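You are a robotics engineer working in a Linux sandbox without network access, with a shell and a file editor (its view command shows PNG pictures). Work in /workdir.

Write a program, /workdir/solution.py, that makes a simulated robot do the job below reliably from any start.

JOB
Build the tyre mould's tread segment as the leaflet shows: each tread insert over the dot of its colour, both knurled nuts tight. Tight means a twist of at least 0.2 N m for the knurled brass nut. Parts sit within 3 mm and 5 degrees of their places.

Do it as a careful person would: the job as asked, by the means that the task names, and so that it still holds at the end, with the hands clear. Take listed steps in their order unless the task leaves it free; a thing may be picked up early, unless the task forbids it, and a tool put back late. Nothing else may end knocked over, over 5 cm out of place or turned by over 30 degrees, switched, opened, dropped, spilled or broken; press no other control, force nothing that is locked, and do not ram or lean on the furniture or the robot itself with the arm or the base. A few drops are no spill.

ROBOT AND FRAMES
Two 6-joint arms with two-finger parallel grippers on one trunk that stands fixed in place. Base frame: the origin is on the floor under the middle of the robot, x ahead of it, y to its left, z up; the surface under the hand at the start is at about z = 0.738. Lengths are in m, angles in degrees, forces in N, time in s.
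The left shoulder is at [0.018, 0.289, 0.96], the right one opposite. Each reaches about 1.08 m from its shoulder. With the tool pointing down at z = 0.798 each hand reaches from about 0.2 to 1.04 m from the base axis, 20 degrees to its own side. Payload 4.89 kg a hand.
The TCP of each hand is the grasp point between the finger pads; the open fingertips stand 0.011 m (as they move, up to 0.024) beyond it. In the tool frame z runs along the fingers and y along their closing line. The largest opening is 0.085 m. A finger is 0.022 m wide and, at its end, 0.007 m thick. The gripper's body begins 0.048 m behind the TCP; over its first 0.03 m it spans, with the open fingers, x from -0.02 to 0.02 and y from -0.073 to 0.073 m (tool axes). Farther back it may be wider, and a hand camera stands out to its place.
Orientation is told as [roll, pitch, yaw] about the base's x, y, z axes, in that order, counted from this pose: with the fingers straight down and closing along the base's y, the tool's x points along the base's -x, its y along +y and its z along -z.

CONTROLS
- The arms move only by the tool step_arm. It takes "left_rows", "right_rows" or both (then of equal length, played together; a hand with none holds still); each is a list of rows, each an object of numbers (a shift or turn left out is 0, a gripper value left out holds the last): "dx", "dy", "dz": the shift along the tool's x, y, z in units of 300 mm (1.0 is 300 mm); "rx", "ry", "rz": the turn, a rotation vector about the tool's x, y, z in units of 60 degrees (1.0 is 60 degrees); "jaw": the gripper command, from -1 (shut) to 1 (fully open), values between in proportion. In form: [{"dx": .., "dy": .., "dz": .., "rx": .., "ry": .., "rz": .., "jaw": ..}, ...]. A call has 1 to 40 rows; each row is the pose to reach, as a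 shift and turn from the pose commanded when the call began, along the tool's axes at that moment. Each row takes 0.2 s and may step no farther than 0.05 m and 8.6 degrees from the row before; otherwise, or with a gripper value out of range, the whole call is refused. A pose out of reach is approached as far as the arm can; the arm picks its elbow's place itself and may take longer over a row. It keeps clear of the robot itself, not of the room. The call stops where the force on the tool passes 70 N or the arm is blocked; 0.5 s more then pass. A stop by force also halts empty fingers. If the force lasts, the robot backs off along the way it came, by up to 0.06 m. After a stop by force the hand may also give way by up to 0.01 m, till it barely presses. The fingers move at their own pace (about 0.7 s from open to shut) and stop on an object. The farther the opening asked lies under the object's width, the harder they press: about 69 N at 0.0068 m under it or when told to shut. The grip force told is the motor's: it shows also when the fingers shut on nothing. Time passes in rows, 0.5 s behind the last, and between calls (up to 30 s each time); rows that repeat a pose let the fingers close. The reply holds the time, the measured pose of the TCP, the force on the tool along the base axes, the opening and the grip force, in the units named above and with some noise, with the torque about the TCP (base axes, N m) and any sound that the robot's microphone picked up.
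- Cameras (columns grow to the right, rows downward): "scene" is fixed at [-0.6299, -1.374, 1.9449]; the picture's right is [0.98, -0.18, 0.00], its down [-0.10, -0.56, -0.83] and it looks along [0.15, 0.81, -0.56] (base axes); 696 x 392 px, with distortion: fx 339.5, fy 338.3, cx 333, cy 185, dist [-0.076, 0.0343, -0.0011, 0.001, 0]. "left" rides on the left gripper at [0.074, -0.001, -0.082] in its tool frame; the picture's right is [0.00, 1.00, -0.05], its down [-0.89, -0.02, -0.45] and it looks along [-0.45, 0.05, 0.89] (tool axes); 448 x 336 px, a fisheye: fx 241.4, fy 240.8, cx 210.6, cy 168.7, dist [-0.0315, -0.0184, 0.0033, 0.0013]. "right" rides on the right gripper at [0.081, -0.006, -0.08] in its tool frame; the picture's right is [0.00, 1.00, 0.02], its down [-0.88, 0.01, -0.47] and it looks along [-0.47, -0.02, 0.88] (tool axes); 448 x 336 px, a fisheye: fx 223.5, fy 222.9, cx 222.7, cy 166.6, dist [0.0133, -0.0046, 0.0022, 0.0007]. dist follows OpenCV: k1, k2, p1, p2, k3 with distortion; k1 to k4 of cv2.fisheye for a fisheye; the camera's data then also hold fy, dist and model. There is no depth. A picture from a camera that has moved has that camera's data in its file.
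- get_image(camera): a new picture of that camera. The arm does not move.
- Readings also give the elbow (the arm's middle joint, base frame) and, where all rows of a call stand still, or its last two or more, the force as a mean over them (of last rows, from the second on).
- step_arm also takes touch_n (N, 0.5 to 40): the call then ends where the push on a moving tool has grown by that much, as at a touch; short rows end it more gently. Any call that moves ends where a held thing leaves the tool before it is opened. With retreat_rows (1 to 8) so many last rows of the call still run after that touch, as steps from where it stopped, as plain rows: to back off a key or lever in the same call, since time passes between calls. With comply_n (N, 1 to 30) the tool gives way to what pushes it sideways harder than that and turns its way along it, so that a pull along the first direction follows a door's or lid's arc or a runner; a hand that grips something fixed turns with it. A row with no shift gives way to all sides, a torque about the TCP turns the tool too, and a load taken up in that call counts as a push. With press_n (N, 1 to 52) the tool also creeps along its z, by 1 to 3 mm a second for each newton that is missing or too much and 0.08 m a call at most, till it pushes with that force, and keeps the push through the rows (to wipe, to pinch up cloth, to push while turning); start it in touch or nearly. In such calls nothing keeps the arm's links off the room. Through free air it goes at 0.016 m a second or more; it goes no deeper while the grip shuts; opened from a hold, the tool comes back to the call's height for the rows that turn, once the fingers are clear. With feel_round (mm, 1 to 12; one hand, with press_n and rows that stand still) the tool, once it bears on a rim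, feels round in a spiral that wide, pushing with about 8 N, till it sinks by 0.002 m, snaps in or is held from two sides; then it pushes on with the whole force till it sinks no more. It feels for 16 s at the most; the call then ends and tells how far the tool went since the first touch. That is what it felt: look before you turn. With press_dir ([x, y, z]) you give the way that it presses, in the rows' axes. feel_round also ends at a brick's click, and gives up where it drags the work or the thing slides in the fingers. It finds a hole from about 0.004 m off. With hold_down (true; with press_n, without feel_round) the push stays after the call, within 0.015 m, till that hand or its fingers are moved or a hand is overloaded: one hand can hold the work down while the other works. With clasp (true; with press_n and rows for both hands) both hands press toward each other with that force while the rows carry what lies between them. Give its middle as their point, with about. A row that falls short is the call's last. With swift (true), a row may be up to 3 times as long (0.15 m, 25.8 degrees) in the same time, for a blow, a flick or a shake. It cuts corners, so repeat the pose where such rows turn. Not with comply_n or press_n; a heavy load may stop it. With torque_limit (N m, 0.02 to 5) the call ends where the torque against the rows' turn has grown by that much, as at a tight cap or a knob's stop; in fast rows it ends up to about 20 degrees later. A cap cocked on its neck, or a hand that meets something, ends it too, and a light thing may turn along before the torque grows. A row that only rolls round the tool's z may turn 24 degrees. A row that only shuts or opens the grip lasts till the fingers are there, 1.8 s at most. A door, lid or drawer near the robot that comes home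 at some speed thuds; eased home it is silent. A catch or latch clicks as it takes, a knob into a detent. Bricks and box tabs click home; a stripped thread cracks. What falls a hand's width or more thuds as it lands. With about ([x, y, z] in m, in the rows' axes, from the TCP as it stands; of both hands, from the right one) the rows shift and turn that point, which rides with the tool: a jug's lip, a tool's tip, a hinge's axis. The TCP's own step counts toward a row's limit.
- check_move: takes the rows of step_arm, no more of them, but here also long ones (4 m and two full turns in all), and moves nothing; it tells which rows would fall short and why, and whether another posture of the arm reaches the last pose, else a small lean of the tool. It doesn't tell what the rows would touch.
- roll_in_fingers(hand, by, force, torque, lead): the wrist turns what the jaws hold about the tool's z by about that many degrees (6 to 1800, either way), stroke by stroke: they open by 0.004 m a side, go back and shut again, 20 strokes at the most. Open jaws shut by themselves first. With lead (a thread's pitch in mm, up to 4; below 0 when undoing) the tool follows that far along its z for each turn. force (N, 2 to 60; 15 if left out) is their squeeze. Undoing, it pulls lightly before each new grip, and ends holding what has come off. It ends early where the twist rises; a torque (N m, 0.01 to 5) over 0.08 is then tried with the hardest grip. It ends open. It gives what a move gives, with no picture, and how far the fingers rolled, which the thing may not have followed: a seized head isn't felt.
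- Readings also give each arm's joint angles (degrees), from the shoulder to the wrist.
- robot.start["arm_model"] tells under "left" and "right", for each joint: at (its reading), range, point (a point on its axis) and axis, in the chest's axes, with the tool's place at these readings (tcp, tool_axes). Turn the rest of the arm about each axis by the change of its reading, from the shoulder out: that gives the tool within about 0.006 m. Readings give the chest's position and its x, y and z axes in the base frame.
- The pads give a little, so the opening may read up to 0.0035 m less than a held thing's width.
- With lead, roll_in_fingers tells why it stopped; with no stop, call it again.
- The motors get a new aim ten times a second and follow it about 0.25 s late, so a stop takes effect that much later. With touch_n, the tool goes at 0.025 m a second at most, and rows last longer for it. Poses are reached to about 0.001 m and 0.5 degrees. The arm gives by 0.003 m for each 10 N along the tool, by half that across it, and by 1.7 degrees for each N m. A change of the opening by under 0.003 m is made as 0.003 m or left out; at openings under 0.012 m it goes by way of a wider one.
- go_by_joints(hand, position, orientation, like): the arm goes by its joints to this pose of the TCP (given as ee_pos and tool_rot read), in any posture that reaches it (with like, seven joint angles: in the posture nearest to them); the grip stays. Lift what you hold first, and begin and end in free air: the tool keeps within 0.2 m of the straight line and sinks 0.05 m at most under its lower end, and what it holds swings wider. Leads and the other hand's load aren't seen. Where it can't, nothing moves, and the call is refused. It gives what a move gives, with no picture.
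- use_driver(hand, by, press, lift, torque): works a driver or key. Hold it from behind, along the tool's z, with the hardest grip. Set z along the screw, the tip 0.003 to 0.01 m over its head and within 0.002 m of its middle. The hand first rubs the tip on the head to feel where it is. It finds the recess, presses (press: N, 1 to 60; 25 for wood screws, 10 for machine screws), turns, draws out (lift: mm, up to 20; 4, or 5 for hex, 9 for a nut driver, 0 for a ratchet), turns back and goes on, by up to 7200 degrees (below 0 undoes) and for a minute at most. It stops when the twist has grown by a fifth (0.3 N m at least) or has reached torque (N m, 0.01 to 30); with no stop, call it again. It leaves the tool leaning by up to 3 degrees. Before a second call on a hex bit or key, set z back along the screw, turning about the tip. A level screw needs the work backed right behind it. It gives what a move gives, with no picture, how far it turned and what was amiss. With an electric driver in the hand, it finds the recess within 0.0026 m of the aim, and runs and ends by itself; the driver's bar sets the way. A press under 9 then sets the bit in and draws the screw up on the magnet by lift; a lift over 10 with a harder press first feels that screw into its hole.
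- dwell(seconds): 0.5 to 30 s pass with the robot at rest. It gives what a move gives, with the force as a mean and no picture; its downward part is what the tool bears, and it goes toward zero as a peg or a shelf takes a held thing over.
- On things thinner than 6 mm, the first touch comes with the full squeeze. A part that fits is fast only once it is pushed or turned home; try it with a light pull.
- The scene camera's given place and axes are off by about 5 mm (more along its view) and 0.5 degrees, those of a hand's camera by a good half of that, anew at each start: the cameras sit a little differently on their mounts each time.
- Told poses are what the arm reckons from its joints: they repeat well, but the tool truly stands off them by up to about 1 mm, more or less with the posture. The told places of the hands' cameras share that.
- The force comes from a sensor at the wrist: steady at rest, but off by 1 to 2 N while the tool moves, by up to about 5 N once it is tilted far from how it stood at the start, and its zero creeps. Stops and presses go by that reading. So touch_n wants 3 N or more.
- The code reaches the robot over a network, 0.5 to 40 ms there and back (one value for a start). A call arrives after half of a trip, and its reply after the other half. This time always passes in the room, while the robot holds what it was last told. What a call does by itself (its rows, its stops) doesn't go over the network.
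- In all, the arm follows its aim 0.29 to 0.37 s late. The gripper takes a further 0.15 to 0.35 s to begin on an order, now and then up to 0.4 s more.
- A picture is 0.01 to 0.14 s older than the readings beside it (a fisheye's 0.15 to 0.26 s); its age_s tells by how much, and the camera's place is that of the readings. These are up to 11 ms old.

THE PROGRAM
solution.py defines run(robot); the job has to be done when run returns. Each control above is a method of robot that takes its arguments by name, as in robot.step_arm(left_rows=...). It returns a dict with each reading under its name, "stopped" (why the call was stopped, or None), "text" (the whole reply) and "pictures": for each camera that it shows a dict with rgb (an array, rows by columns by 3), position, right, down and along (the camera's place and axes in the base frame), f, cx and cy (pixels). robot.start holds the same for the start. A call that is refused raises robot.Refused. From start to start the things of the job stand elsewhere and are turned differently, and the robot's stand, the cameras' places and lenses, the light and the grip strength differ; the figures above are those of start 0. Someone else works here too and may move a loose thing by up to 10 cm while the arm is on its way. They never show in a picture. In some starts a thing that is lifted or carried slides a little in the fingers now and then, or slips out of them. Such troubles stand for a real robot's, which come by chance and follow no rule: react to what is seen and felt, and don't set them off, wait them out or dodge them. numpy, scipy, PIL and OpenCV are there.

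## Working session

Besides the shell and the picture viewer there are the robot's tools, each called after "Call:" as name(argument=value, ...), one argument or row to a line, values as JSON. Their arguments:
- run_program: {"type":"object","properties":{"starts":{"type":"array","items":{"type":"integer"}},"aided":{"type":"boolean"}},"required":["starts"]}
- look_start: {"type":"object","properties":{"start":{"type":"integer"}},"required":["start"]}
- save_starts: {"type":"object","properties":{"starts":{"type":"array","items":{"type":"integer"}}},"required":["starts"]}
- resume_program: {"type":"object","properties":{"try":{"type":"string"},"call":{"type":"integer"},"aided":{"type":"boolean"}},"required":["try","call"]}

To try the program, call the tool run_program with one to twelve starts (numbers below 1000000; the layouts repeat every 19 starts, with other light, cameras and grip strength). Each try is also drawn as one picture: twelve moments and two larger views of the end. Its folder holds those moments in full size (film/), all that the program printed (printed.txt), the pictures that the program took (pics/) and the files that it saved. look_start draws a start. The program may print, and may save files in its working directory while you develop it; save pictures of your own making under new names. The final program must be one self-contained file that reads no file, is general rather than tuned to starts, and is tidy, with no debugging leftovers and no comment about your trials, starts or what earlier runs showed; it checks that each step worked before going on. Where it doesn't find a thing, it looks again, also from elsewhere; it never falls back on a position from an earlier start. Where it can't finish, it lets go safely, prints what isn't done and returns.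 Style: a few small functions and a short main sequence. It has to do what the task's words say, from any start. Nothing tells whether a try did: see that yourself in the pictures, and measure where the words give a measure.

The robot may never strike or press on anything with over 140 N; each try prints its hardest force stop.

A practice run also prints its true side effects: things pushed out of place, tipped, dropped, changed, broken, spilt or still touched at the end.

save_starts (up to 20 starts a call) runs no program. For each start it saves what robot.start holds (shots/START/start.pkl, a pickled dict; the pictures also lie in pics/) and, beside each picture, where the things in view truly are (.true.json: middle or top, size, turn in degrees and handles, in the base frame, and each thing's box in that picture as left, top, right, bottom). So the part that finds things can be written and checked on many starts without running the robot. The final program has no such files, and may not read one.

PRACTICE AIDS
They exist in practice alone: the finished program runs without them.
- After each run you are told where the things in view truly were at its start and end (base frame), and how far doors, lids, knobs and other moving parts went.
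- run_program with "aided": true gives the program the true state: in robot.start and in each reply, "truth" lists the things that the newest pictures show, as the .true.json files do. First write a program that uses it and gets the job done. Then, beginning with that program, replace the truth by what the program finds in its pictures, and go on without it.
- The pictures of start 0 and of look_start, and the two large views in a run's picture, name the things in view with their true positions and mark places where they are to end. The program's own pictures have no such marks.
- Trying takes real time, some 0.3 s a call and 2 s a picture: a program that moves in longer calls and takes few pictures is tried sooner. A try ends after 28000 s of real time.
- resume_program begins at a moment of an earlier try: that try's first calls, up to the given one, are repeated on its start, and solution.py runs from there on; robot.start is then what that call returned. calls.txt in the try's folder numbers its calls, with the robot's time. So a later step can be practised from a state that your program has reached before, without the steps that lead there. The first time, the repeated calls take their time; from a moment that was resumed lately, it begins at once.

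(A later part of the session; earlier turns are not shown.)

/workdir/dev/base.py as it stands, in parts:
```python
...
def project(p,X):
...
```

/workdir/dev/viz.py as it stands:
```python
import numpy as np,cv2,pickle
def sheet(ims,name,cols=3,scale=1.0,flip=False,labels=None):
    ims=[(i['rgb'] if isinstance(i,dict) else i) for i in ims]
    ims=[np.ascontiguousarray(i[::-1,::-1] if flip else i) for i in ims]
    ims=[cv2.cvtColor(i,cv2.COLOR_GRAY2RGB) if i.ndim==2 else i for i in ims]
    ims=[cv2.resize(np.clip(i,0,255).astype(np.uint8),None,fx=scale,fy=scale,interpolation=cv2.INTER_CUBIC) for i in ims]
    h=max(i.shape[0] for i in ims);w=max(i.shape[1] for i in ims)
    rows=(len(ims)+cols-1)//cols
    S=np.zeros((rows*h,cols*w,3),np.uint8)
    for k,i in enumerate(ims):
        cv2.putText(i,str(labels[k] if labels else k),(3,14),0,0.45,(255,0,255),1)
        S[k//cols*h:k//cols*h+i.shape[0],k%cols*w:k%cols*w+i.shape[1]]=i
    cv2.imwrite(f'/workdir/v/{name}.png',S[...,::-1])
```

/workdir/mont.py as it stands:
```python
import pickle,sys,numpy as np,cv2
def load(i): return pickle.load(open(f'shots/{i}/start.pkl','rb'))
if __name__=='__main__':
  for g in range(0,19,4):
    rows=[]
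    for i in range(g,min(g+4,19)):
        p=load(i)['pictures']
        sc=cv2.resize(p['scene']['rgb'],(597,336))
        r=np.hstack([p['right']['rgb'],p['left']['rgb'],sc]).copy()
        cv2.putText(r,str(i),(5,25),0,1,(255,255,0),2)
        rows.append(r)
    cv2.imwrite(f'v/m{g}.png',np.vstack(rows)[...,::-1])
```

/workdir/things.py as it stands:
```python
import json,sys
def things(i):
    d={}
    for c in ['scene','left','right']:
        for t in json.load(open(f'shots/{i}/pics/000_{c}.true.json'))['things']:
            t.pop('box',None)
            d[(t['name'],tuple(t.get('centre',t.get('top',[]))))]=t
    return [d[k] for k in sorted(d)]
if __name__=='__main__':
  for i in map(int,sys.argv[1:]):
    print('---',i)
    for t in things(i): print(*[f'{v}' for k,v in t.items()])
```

```bash
cd /workdir; python3 -c "
from things import *
import numpy as np
for i in range(39):
    for t in things(i):
        c=t['centre']
        if c[0]>0.78 or c[0]<0.33 or c[1]>0.4 or t['tilt']>25: print(i,*t.values())
"
cat > dev/ortho.py <<'E'
import sys;sys.path.insert(0,'/workdir');sys.path.insert(0,'/workdir/dev')
from base import *
from viz import *
from mont import load
from things import things
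ims=[]
for i in range(19):
    s=load(i);T=things(i)
    z=np.median([t['foot_top_z'][0] for t in T])+0.01
    res=0.002
    xs=np.arange(1.05,0.25,-res);ys=np.arange(0.55,-0.55,-res)
    X,Y=np.meshgrid(xs,ys,indexing='ij');G=np.stack([X,Y,0*X+z],-1)
    best=np.zeros(X.shape+(3,),np.uint8);bw=np.full(X.shape,1e9)
    for c in ('left','right'):
        p=s['pictures'][c];uv=project(p,G).astype(np.float32)
        im=cv2.remap(p['rgb'],uv[...,0],uv[...,1],cv2.INTER_LINEAR)
        w=np.linalg.norm((G-p['position'])[...,:2],axis=-1)+10*(im.max(-1)<3)+5*((uv[...,1]>190)&(im.max(-1)<70))
        m=w<bw;best[m]=im[m];bw[m]=w[m]
    for t in T:
        c=t['centre'];u=int((0.55-c[1])/res);v=int((1.05-c[0])/res)
        n=t['name'].split()[-1]
        col={'pin':(255,0,0),'dowel':(0,255,255),'clamp':(255,0,255),'insert':(255,255,0),'plate':(0,0,255)}[n]
        box=cv2.boxPoints(((u,v),(t['size'][1]/res,t['size'][0]/res),-t['yaw'])).astype(np.int32)
        cv2.polylines(best,[box],True,col,1)
    ims.append(best)
sheet(ims[:9],'a',3,labels=list(range(9)));sheet(ims[9:],'b',3,labels=list(range(9,19)))
E
python3 dev/ortho.py
```

```text
0 brass stud pin [0.69, -0.245, 0.744] [0.011, 0.011, 0.026] -114.0 86 [0.736, 0.751]
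1 green-dot tread insert [0.785, 0.247, 0.759] [0.046, 0.054, 0.026] -95.0 0 [0.747, 0.772]
1 steel dowel [0.729, -0.09, 0.739] [0.01, 0.01, 0.028] 79.0 90 [0.733, 0.746]
5 blue-dot tread insert [0.423, 0.429, 0.771] [0.034, 0.051, 0.029] -50.0 0 [0.756, 0.785]
5 green-dot tread insert [0.574, 0.483, 0.766] [0.043, 0.051, 0.024] 20.0 21 [0.745, 0.786]
5 steel dowel [0.321, 0.104, 0.758] [0.009, 0.009, 0.026] -114.0 0 [0.745, 0.771]
5 white-dot tread insert [0.337, 0.407, 0.774] [0.036, 0.051, 0.035] -60.0 0 [0.756, 0.792]
6 steel dowel [0.415, -0.255, 0.743] [0.01, 0.01, 0.027] -85.0 90 [0.737, 0.75]
8 black end clamp [0.785, -0.314, 0.78] [0.047, 0.051, 0.044] -159.0 0 [0.758, 0.802]
8 steel dowel [0.782, -0.175, 0.772] [0.01, 0.01, 0.028] 89.0 0 [0.758, 0.786]
9 steel dowel [0.385, -0.181, 0.748] [0.01, 0.01, 0.027] -95.0 90 [0.743, 0.754]
10 black end clamp [0.442, -0.182, 0.761] [0.045, 0.049, 0.042] 36.0 27 [0.732, 0.79]
11 blue-dot tread insert [0.45, 0.423, 0.77] [0.035, 0.053, 0.03] 172.0 0 [0.755, 0.785]
11 green-dot tread insert [0.548, 0.468, 0.768] [0.045, 0.053, 0.025] 11.0 0 [0.755, 0.78]
11 white-dot tread insert [0.384, 0.416, 0.773] [0.037, 0.053, 0.037] 32.0 0 [0.755, 0.792]
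13 green-dot tread insert [0.469, 0.488, 0.746] [0.045, 0.052, 0.025] 104.0 0 [0.733, 0.758]
13 steel dowel [0.432, -0.062, 0.738] [0.01, 0.01, 0.027] -76.0 90 [0.731, 0.745]
14 green-dot tread insert [0.382, 0.418, 0.759] [0.044, 0.052, 0.025] -32.0 14 [0.739, 0.779]
15 steel dowel [0.265, -0.123, 0.76] [0.009, 0.009, 0.026] -49.0 0 [0.746, 0.773]
15 steel dowel [0.287, -0.013, 0.76] [0.009, 0.009, 0.026] -134.0 0 [0.746, 0.773]
16 white-dot tread insert [0.57, 0.42, 0.763] [0.037, 0.052, 0.036] -75.0 0 [0.745, 0.782]
16 yellow-dot tread insert [0.408, 0.425, 0.76] [0.031, 0.052, 0.029] 106.0 0 [0.745, 0.774]
17 black end clamp [0.888, -0.191, 0.775] [0.045, 0.049, 0.042] -93.0 0 [0.754, 0.795]
17 black end clamp [0.997, -0.22, 0.763] [0.045, 0.049, 0.042] 179.0 0 [0.743, 0.784]
17 brass stud pin [0.656, -0.223, 0.748] [0.011, 0.011, 0.025] -63.0 86 [0.74, 0.755]
17 red-dot tread insert [0.856, 0.172, 0.766] [0.039, 0.051, 0.035] 9.0 20 [0.742, 0.789]
17 steel dowel [0.86, -0.052, 0.767] [0.009, 0.009, 0.026] 102.0 0 [0.754, 0.78]
17 steel dowel [0.908, -0.074, 0.747] [0.009, 0.009, 0.026] 104.0 90 [0.741, 0.754]
18 red-dot tread insert [0.365, 0.417, 0.767] [0.04, 0.051, 0.036] -7.0 13 [0.743, 0.79]
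19 brass stud pin [0.677, -0.243, 0.744] [0.011, 0.011, 0.026] -104.0 86 [0.736, 0.751]
20 green-dot tread insert [0.785, 0.247, 0.759] [0.046, 0.054, 0.026] -95.0 0 [0.747, 0.772]
20 steel dowel [0.73, -0.088, 0.739] [0.01, 0.01, 0.028] 80.0 90 [0.734, 0.745]
24 blue-dot tread insert [0.423, 0.429, 0.771] [0.034, 0.051, 0.029] -50.0 0 [0.756, 0.785]
24 green-dot tread insert [0.576, 0.484, 0.765] [0.043, 0.051, 0.024] 17.0 21 [0.745, 0.785]
24 steel dowel [0.321, 0.104, 0.758] [0.009, 0.009, 0.026] -114.0 0 [0.745, 0.771]
24 white-dot tread insert [0.337, 0.407, 0.774] [0.036, 0.051, 0.035] -60.0 0 [0.756, 0.792]
25 steel dowel [0.415, -0.255, 0.743] [0.01, 0.01, 0.027] -85.0 90 [0.737, 0.75]
27 black end clamp [0.785, -0.314, 0.78] [0.047, 0.051, 0.044] -159.0 0 [0.758, 0.802]
27 steel dowel [0.782, -0.175, 0.772] [0.01, 0.01, 0.028] 89.0 0 [0.758, 0.786]
28 steel dowel [0.385, -0.177, 0.748] [0.01, 0.01, 0.027] -108.0 90 [0.743, 0.754]
29 black end clamp [0.442, -0.182, 0.761] [0.045, 0.049, 0.042] 36.0 27 [0.732, 0.79]
30 blue-dot tread insert [0.45, 0.423, 0.77] [0.035, 0.053, 0.03] 172.0 0 [0.755, 0.785]
30 green-dot tread insert [0.548, 0.468, 0.768] [0.045, 0.053, 0.025] 11.0 0 [0.755, 0.78]
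30 white-dot tread insert [0.384, 0.416, 0.773] [0.037, 0.053, 0.037] 32.0 0 [0.755, 0.792]
32 green-dot tread insert [0.471, 0.485, 0.751] [0.045, 0.052, 0.025] 98.0 16 [0.733, 0.77]
32 steel dowel [0.434, -0.063, 0.738] [0.01, 0.01, 0.027] -76.0 90 [0.731, 0.745]
33 green-dot tread insert [0.382, 0.418, 0.759] [0.044, 0.052, 0.025] -32.0 14 [0.739, 0.779]
34 steel dowel [0.265, -0.123, 0.76] [0.009, 0.009, 0.026] -49.0 0 [0.746, 0.773]
34 steel dowel [0.287, -0.014, 0.76] [0.009, 0.009, 0.026] -134.0 0 [0.746, 0.773]
35 white-dot tread insert [0.57, 0.42, 0.763] [0.037, 0.052, 0.036] -75.0 0 [0.745, 0.782]
35 yellow-dot tread insert [0.408, 0.425, 0.76] [0.031, 0.052, 0.029] 106.0 0 [0.745, 0.774]
36 black end clamp [0.888, -0.191, 0.775] [0.045, 0.049, 0.042] -93.0 0 [0.754, 0.795]
36 black end clamp [0.997, -0.22, 0.763] [0.045, 0.049, 0.042] 179.0 0 [0.743, 0.784]
36 brass stud pin [0.656, -0.224, 0.748] [0.011, 0.011, 0.025] -60.0 86 [0.74, 0.755]
36 red-dot tread insert [0.85, 0.172, 0.767] [0.039, 0.051, 0.035] 6.0 20 [0.742, 0.791]
36 steel dowel [0.86, -0.052, 0.767] [0.009, 0.009, 0.026] 102.0 0 [0.754, 0.78]
37 red-dot tread insert [0.362, 0.414, 0.761] [0.04, 0.051, 0.036] -5.0 0 [0.743, 0.779]
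38 brass stud pin [0.686, -0.244, 0.744] [0.011, 0.011, 0.026] -110.0 86 [0.736, 0.751]
```

View /workdir/v/a.png

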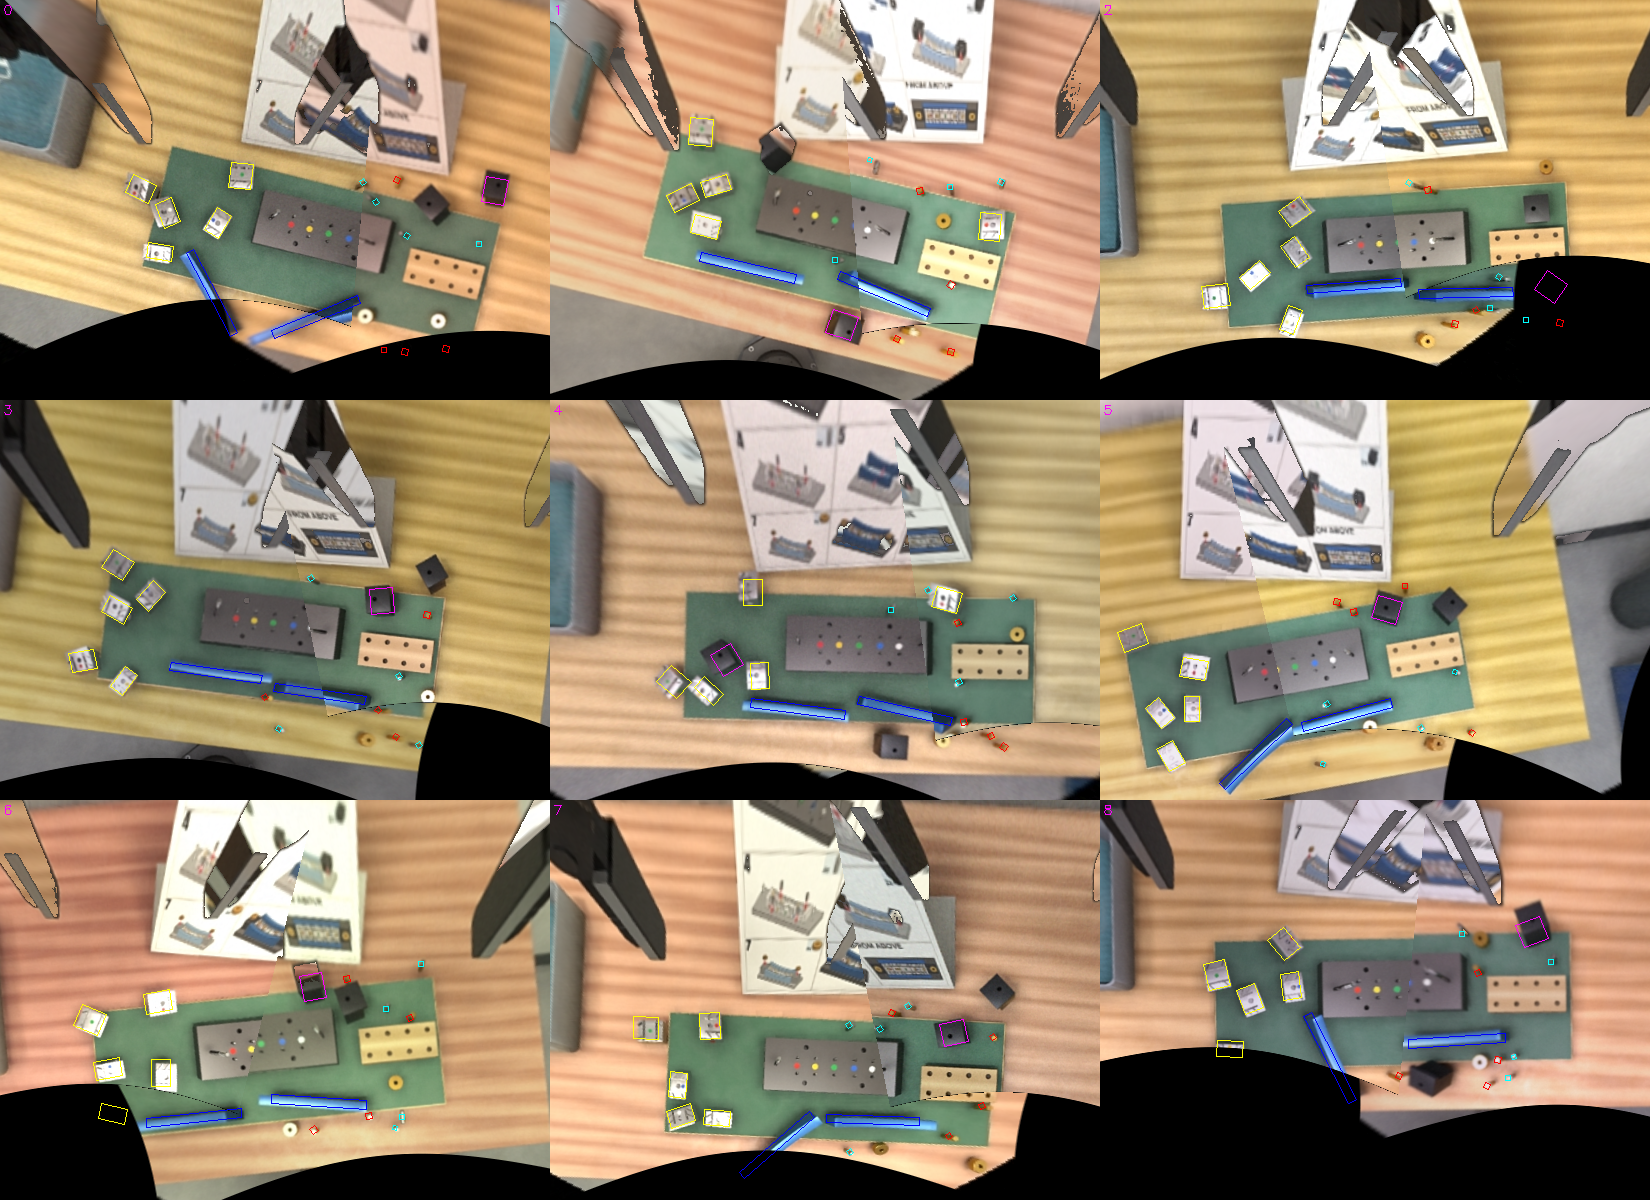

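View /workdir/v/b.png

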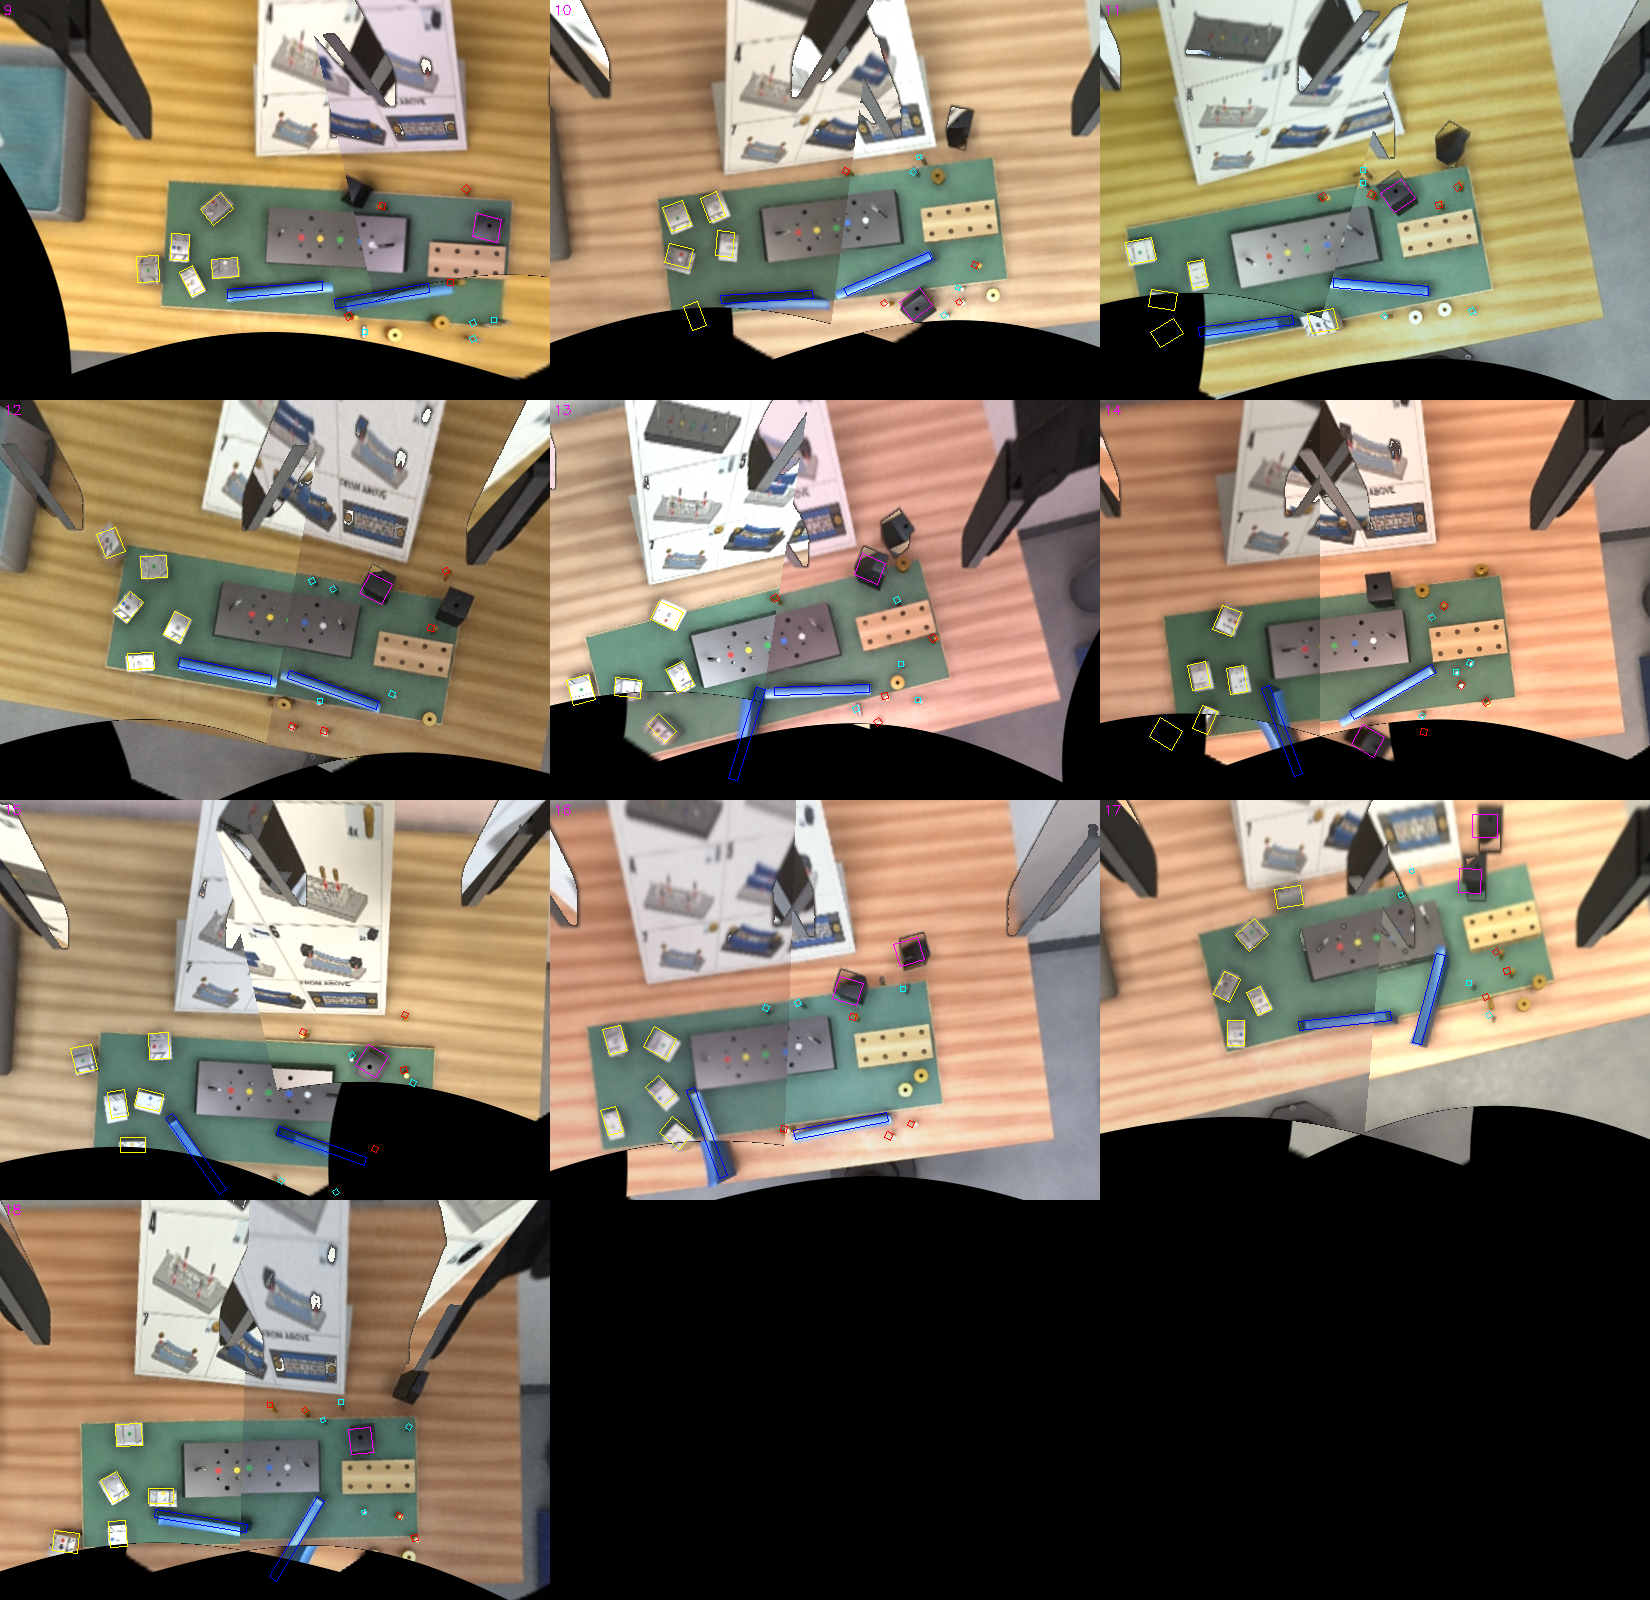

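```bash
cd /workdir; python3 -c "
from things import *
import numpy as np,collections
D=collections.defaultdict(list)
for i in range(19):
    T=things(i);L=[t['size'][0] for t in T if 'plate' in t['name']][0]
    for t in T: D[t['name']].append([*t['size'],L])
for n,v in D.items():
    v=np.array(v);lo=((v[:,:3]-.0005)/(v[:,3:]+.0003)*.19).max(0);hi=((v[:,:3]+.0005)/(v[:,3:]-.0003)*.19).min(0)
    print(n,(lo*1000).round(2),(hi*1000).round(2))
from mont import load
for i in range(0,39,3):
    s=load(i)
    print(i,s['left_ee_pos'],s['right_ee_pos'],s['left_tool_rot'],[( (s['pictures'][h]['position']-s[h+'_ee_pos']).round(3).tolist(),s['pictures'][h]['f']) for h in ('left','right')])
"
cd dev; python3 -c "
from viz import *;from base import *
P=pickle.load(open('../runs/002_start0/P.pkl','rb'))
ims=[]
for k in (0,10,12):
  p=P[k];res=.0003;a=np.radians(-11.5)
  U,V=np.meshgrid(np.arange(.18,-.18,-res),np.arange(.07,-.07,-res))
  G=np.stack([0.585+V*np.cos(a)-U*np.sin(a),-0.095+V*np.sin(a)+U*np.cos(a),0*U+.768],-1)
  uv=project(p,G).astype(np.float32);ims.append(cv2.remap(p['rgb'],uv[...,0],uv[...,1],cv2.INTER_CUBIC))
sheet(ims,'a',1)
"
```

```text
black end clamp [46.21 50.21 42.88] [46.33 50.31 43.25]
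blue shoulder plate [189.22  17.38  48.18] [190.78  17.44  48.55]
blue-dot tread insert [34.71 52.14 29.67] [34.92 52.31 29.86]
brass stud pin [11.54 11.54 26.01] [11.64 11.64 26.23]
green-dot tread insert [44.36 52.14 24.94] [44.57 52.31 25.07]
red-dot tread insert [40.58 52.14 36.4 ] [40.63 52.31 36.52]
steel dowel [ 9.64  9.64 27.03] [ 9.72  9.72 27.26]
white-dot tread insert [36.67 52.14 36.4 ] [36.95 52.31 36.52]
yellow-dot tread insert [30.8  52.14 28.91] [31.04 52.31 29.16]
0 [0.6154, 0.1005, 0.9993] [0.5726, -0.4161, 1.0606] [0.0, 0.0, 0.0] [([-0.076, -0.001, 0.083], 241.4), ([-0.082, -0.007, 0.081], 223.5)]
3 [0.5289, 0.1854, 1.0548] [0.6326, -0.3518, 1.0225] [0.0, 0.0, 0.0] [([-0.086, -0.004, 0.084], 236.8), ([-0.079, -0.006, 0.084], 232.3)]
6 [0.6555, 0.3037, 1.0162] [0.5234, -0.1992, 1.0645] [0.0, -0.1, 0.1] [([-0.081, 0.001, 0.084], 227.3), ([-0.074, -0.002, 0.082], 227.2)]
9 [0.5572, 0.0617, 1.0776] [0.6635, -0.4104, 1.0239] [-0.1, 0.0, 0.1] [([-0.082, -0.004, 0.085], 241.2), ([-0.08, -0.006, 0.083], 245.7)]
12 [0.6044, 0.2077, 1.0119] [0.5236, -0.2011, 1.068] [0.0, -0.1, 0.0] [([-0.085, -0.006, 0.082], 234.5), ([-0.075, -0.006, 0.082], 227.4)]
15 [0.5741, 0.2462, 1.0254] [0.6782, -0.2131, 1.0233] [0.0, 0.0, 0.0] [([-0.081, -0.004, 0.085], 227.8), ([-0.078, -0.0, 0.086], 227.2)]
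18 [0.5554, 0.2803, 1.032] [0.5431, -0.1389, 1.0229] [-0.2, 0.1, 0.0] [([-0.081, 0.001, 0.085], 232.9), ([-0.08, -0.006, 0.084], 227.1)]
21 [0.5184, 0.2132, 1.0383] [0.6033, -0.3491, 0.9917] [0.0, 0.0, 0.0] [([-0.081, -0.005, 0.081], 246.9), ([-0.083, -0.005, 0.084], 234.7)]
24 [0.4998, 0.3616, 1.0227] [0.5526, -0.0978, 1.0363] [0.0, 0.0, 0.0] [([-0.081, -0.0, 0.087], 224.2), ([-0.085, 0.001, 0.085], 238.9)]
27 [0.657, 0.3031, 1.0869] [0.5769, -0.2857, 1.0411] [0.0, 0.0, 0.0] [([-0.084, -0.0, 0.085], 235.0), ([-0.085, -0.001, 0.086], 226.7)]
30 [0.5427, 0.3237, 1.0961] [0.5702, -0.2151, 1.0173] [0.0, 0.0, 0.0] [([-0.083, 0.003, 0.081], 214.1), ([-0.082, -0.001, 0.087], 233.7)]
33 [0.5234, 0.2824, 1.0781] [0.5448, -0.1318, 1.0225] [0.0, -0.1, 0.0] [([-0.075, -0.001, 0.081], 245.6), ([-0.08, -0.007, 0.084], 236.2)]
36 [0.5854, 0.1762, 1.1045] [0.5638, -0.2028, 1.0105] [0.0, 0.0, 0.0] [([-0.078, -0.006, 0.085], 225.3), ([-0.082, -0.001, 0.081], 242.0)]
```

View /workdir/v/a.png

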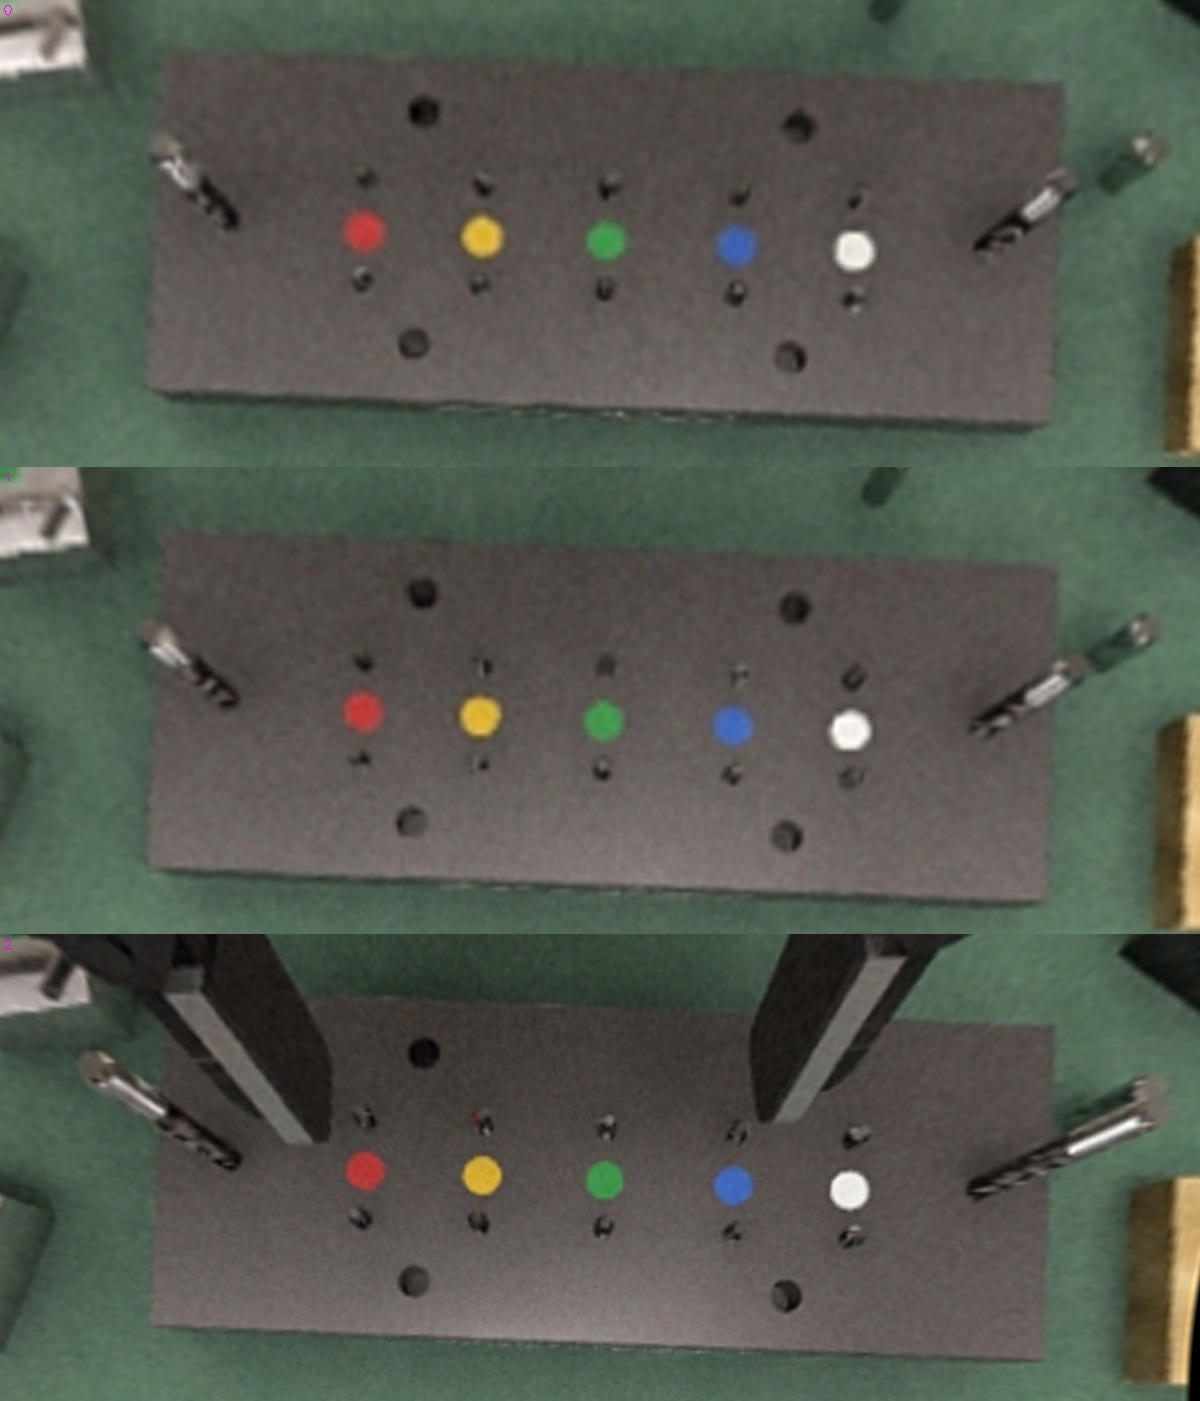

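```bash
cd /workdir/dev; cat > s1_core.py <<'E'
"""Builds the tyre mould's tread segment: inserts, pins, dowels, shoulder plates, clamps, nuts."""
import itertools

import cv2
import numpy as np
from scipy import ndimage
from scipy.optimize import least_squares
from scipy.spatial.transform import Rotation

MM = 0.001
X, Y, Z = np.eye(3)


# ---------------------------------------------------------------- poses (4 x 4) and pictures

def shift(x=0.0, y=0.0, z=0.0):
    pose = np.eye(4)
    pose[:3, 3] = x, y, z
    return pose


def turn(degrees):
    """The pose that turns by this rotation vector."""
    pose = np.eye(4)
    pose[:3, :3] = cv2.Rodrigues(np.radians(np.asarray(degrees, float)))[0]
    return pose


def turn_of(pose):
    return Rotation.from_matrix(pose[:3, :3]).as_rotvec(degrees=True)


def put(pose, points):
    return np.asarray(points) @ pose[:3, :3].T + pose[:3, 3]


def norm(vectors):
    return np.linalg.norm(vectors, axis=-1)


def unit(vectors):
    return vectors / (norm(vectors)[..., None] + 1e-12)


def wrap(degrees):
    return (degrees + 180) % 360 - 180


def heading(vector):
    return np.degrees(np.arctan2(vector[1], vector[0]))


def swing(start, end):
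    """The shortest rotation vector that takes one direction to another."""
    axis = np.cross(start, end)
    return unit(axis) * np.degrees(np.arctan2(norm(axis), np.dot(start, end)))


inv = np.linalg.inv
DOWN = turn(180 * Y)


class View:
    """A fisheye picture, with the pose and the opening that the hand had."""

    def __init__(self, picture, tool, opening, mount):
        self.rgb = picture["rgb"].astype(np.float32)
        self.focal = np.array([picture["f"], picture["fy"]])
        self.centre = np.array([picture["cx"], picture["cy"]])
        self.lens = np.append(np.asarray(picture["dist"])[::-1], 1.0)
        self.told = shift(*picture["position"])
        self.told[:3, :3] = np.transpose([picture[axis] for axis in ("right", "down", "along")])
        self.tool, self.opening, self.pose = tool, opening, self.told @ mount

    def project(self, points):
        local = (points - self.pose[:3, 3]) @ self.pose[:3, :3]
        radius = np.hypot(local[..., 0], local[..., 1]) + 1e-12
        angle = np.arctan2(radius, local[..., 2])
        stretch = angle * np.polyval(self.lens, np.minimum(angle, 1.3) ** 2) / radius
        return local[..., :2] * stretch[..., None] * self.focal + self.centre


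def sample(image, pixels):
    """The image's values at these places (any shape, last axis: column, row); 0 outside."""
    grid = pixels.astype(np.float32).reshape(-1, pixels.shape[-2], 2)
    return cv2.remap(image, grid, None, cv2.INTER_LINEAR).reshape(pixels.shape[:-1] + image.shape[2:])


def plane(pose, half_x, half_y, step):
    """A grid of points in the pose's xy plane."""
    x, y = np.meshgrid(*(np.arange(-round(half / step), round(half / step) + 1) * step for half in (half_x, half_y)))
    return put(pose, np.stack([x, y, 0 * x], -1))


E
cat > s2_arm.py <<'E'
# ---------------------------------------------------------------- the arms

class Failed(Exception):
    """A step did not work."""


class Arm:
    OPEN, WRIST, SIDE, REACH = 0.085, 0.242, 0.134, 0.808

    def __init__(self, robot, hand):
        self.robot, self.hand, self.reply = robot, hand, robot.start
        self.sign = 1 if hand == "left" else -1
        self.shoulder = np.add(robot.start["chest position"], [0.06, 0.42 * self.sign, 0])
        self.mount = np.eye(4)

    def read(self, name):
        return np.array(self.reply[f"{self.hand}_{name}"])

    @property
    def pose(self):
        angles = Rotation.from_euler("xyz", self.read("tool_rot"), degrees=True)
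        return shift(*self.read("ee_pos")) @ turn(angles.as_rotvec(degrees=True)) @ DOWN

    def posture(self, tool):
        """How far the arm stretches for this pose, the way that it points, and the tool's lean and spin."""
        wrist = tool[:3, 3] - self.WRIST * tool[:3, 2] - self.shoulder
        pan = heading(wrist) + self.sign * np.degrees(np.arcsin(min(1, self.SIDE / norm(wrist[:2]))))
        across = turn(pan * Z)[:3, 1]
        stretch = norm(wrist + self.sign * self.SIDE * across - 0.1 * unit(np.cross(tool[:3, 2], across)))
        lean = swing(-Z, tool[:3, 2])
        spin = heading((turn(-lean) @ tool @ DOWN)[:3, 0])
        return stretch, pan, lean, pan + wrap(spin - pan)

    def reaches(self, tool):
        stretch, pan, _, spin = self.posture(tool)
        return 0.17 < stretch < self.REACH and abs(spin - pan) < 165

    def way(self, start, end, pace):
        """Poses from start to end, a row apart, that turn the wrist through its free range."""
        a, b = (np.hstack([pose[:3, 3], *self.posture(pose)[2:]]) for pose in (start, end))
        count = int(max(norm((b - a)[:3]) / pace, (norm((b - a)[3:6]) + abs(b - a)[6]) / 8)) + 1
        return [shift(*s[:3]) @ turn(s[3:6]) @ turn(s[6] * Z) @ DOWN for s in np.linspace(a, b, count + 1)[1:]]

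    def play(self, steps, opening=None, **options):
        """One call of step_arm; the steps are poses in the tool's frame."""
        rows = [dict(zip(("dx", "dy", "dz", "rx", "ry", "rz"), np.append(s[:3, 3] / 0.3, turn_of(s) / 60).tolist()))
                for s in steps]
        if opening is not None:
            rows[0]["jaw"] = float(np.clip(2 * opening / self.OPEN - 1, -1, 1))
        self.reply = self.robot.step_arm(**{f"{self.hand}_rows": rows}, **options)
        return self.reply["stopped"]

    def move(self, *goals, opening=None, pace=0.045):
        poses = [p for a, b in zip((self.pose,) + goals, goals) for p in self.way(a, b, pace)] + [goals[-1]] * 3
        while poses:
            steps = [inv(self.pose) @ p for p in poses[:40]]
            steps = list(itertools.takewhile(lambda step: norm(turn_of(step)) < 165, steps))
            if self.play(steps, opening):
                raise Failed(f"the {self.hand} arm was stopped: {self.reply['stopped']}")
            poses = poses[len(steps):]

    def look(self):
        picture = self.robot.get_image(camera=self.hand)["pictures"][self.hand]
        return View(picture, self.pose, float(self.read("opening")), self.mount)


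E
cat > s3_base.py <<'E'
# ---------------------------------------------------------------- the base plate

DOTS = {"red": -77.2, "yellow": -39.6, "green": 0.0, "blue": 41.6, "white": 79.2}


def tint(rgb, colour):
    """How strongly each pixel shows a dot's colour."""
    r, g, b = np.moveaxis(rgb, -1, 0)
    return {"red": lambda: r - np.maximum(g, b), "yellow": lambda: np.minimum(r, g) - b,
            "green": lambda: g - np.maximum(r, b), "blue": lambda: b - np.maximum(r, g),
            "white": lambda: rgb.min(-1)}[colour]()


def spots(image, radius):
    """How much each round spot of this radius stands out from all that lies around it."""
    blurred = cv2.GaussianBlur(image, (0, 0), radius / 2)
    size = 2 * round(1.7 * radius) + 1
    ring = cv2.circle(np.zeros((size, size), np.uint8), (size // 2, size // 2), size // 2, 1)
    return blurred - cv2.dilate(blurred, ring)


def spot_base(view, height):
    """The base plate's rough pose from its row of dots, and how plainly the faintest dot shows."""
    step = 1.5 * MM
    grid = plane(shift(*view.pose[:2, 3], height), 0.45, 0.45, step)
    top = sample(view.rgb, view.project(grid))
    found = {colour: cv2.dilate(spots(tint(top, colour), 4), np.ones((5, 5))) for colour in DOTS}
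    greens = np.argwhere(found["green"] > 8)[:, ::-1]
    best = (0, None)
    for yaw, scale in itertools.product(range(0, 360, 2), (0.88, 0.92, 0.96, 1.0, 1.04)) if len(greens) else ():
        along = turn(yaw * Z)[:2, 0] * scale * MM / step
        shown = np.array([sample(found[colour], greens + x * along) for colour, x in DOTS.items()])
        score = shown.min(0) + 0.01 * shown.mean(0)
        column, row = greens[score.argmax()]
        best = max(best, (score.max(), shift(*grid[row, column]) @ turn(yaw * Z)), key=lambda b: b[0])
    return best


def dot_pixel(view, pose, colour, radius, within):
    """Where the picture shows the middle of a dot that lies near this pose; None if it shows none."""
    step = radius / 16
    pixels = view.project(plane(pose, within + radius, within + radius, step))
    image = tint(sample(view.rgb, pixels), colour)
    found = spots(image, 16)[16:-16, 16:-16]
    row, column = np.add(np.unravel_index(found.argmax(), found.shape), 16)
    apart = np.hypot(*(np.indices(image.shape) - np.array([row, column])[:, None, None]))
    inside, outside = np.median(image[apart < 10]), np.median(image[abs(apart - 24) < 2])
    weight = np.clip(2 * (image - outside) / (inside - outside + 1e-6) - 0.5, 0, 1) * (apart < 24)
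    if found.max() < 8 or not 0.75 < weight.sum() / (np.pi * 16 ** 2) < 1.3:
        return None
    return sample(pixels.astype(np.float32), np.array([ndimage.center_of_mass(weight)[::-1]]))[0].astype(float)


E
cat > t1.py <<'E'
import sys,time;sys.path.insert(0,'..')
exec(''.join(open(f).read() for f in ['s1_core.py','s2_arm.py','s3_base.py']))
import pickle
for i in range(19):
    s=pickle.load(open(f'../shots/{i}/start.pkl','rb'));o=[]
    for h in('left','right'):
        t=time.time()
        v=View(s['pictures'][h],None,.085,np.eye(4));sc,T=spot_base(v,0.766)
        o.append((round(float(sc)),None if T is None else (T[:2,3].round(3).tolist(),round(heading(T[:,0])))))
    print(i,o,round(time.time()-t,2))
E
python3 t1.py
```

```text
0 [(53, ([0.58, -0.095], -104)), (33, ([0.585, -0.094], -106))] 0.1
1 [(52, ([0.604, -0.016], -104)), (46, ([0.604, -0.014], -104))] 0.1
2 [(38, ([0.562, -0.038], -86)), (0, ([0.565, -0.05], -90))] 0.09
3 [(37, ([0.605, 0.004], -98)), (19, ([0.597, 0.016], -98))] 0.1
4 [(44, ([0.558, -0.066], -92)), (0, ([0.553, -0.062], -94))] 0.09
5 [(44, ([0.519, 0.147], -80)), (48, ([0.518, 0.161], -82))] 0.09
6 [(53, ([0.557, 0.013], -86)), (49, ([0.562, 0.023], -86))] 0.09
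7 [(59, ([0.513, -0.014], -94)), (0, ([0.52, -0.016], -96))] 0.1
8 [(36, ([0.671, -0.048], -90)), (24, ([0.684, -0.021], -90))] 0.09
9 [(49, ([0.569, -0.131], -94)), (28, ([0.565, -0.117], -94))] 0.1
10 [(38, ([0.592, -0.018], -84)), (44, ([0.596, -0.013], -84))] 0.09
11 [(34, ([0.551, 0.136], -80)), (38, ([0.556, 0.145], -80))] 0.08
12 [(46, ([0.607, -0.022], -102)), (40, ([0.609, -0.025], -102))] 0.09
13 [(48, ([0.558, 0.123], -76)), (55, ([0.555, 0.114], -76))] 0.1
14 [(32, ([0.561, 0.067], -84)), (60, ([0.558, 0.078], -84))] 0.1
15 [(41, ([0.463, 0.011], -94)), (0, ([0.459, 0.031], -94))] 0.09
16 [(32, ([0.54, 0.122], -84)), (41, ([0.544, 0.123], -84))] 0.09
17 [(36, ([0.775, -0.003], -78)), (0, ([0.764, 0.0], 128))] 0.09
18 [(56, ([0.509, 0.038], -90)), (40, ([0.512, 0.049], -90))] 0.09
```

```bash
cd /workdir/dev; cat > x_collect.py <<'E'
import pickle,time
def eye(point, distance, spin, lean=0.0):
    """The tool pose from which the hand's camera sees this point clear of the fingers."""
    return shift(*point) @ turn(spin * Z) @ turn(lean * Y) @ DOWN @ shift(0.31 * distance - 0.08, 0, 0.083 - 0.95 * distance)
def pack(v,**kw):
    d=dict(v.__dict__);d['rgb']=v.rgb.astype(np.uint8);d.update(kw);return d
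def run(robot):
    L,R=Arm(robot,'left'),Arm(robot,'right');P=[]
    sc,B=max((spot_base(View(robot.start['pictures'][a.hand],a.pose,.085,a.mount),0.766) for a in (L,R)),key=lambda b:b[0])
    f=heading(B[:,1]);truth={}
    def note(rep):
        for t in rep.get('truth',[]): truth[(t['name'],tuple(np.round(t['centre'],2)))]=t
    note(robot.start)
    def snap(a,T,tag):
        if not a.reaches(T): print('unreach',tag,a.posture(T));return
        a.move(T);rep=robot.get_image(camera=a.hand);note(rep)
        P.append(pack(View(rep['pictures'][a.hand],a.pose,.085,a.mount),hand=a.hand,tag=tag,goal=T,truth=rep.get('truth')))
    park=lambda a: shift(0.35,0.6*a.sign,1.05)@DOWN
    R.move(park(R))
    for a in (L,R):
        for d,s,l in ((.25,0,0),(.17,0,25),(.2,0,-20),(.19,-80,0),(.19,0,0),(.19,80,0)):
            snap(a,eye(B[:3,3],d,f+s,l),'cal')
        snap(a,eye(B[:3,3],.19,a.posture(a.pose)[1]+160,0),'cal')
        for k,x in enumerate((0,-.18,-.36) if a is L else (0.0,.18,.36)):
            for y in (-.17,-.04,.09)[::(-1)**k]:
                T=[T for T in (eye(put(B,[x,y,-.025]),.3,f,l) for l in (15,5,-5,-15,-25)) if a.reaches(T)][0]
                snap(a,T,'survey')
        a.move(park(a))
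    pickle.dump(dict(P=P,B=B,truth=list(truth.values())),open('P.pkl','wb'))
    print(len(truth),[t for t in truth.values() if t['name'].split()[-1] not in ('pin','dowel','insert','plate','clamp')])
E
cat s1_core.py s2_arm.py s3_base.py x_collect.py > ../solution.py
```

```text
(no output)
```

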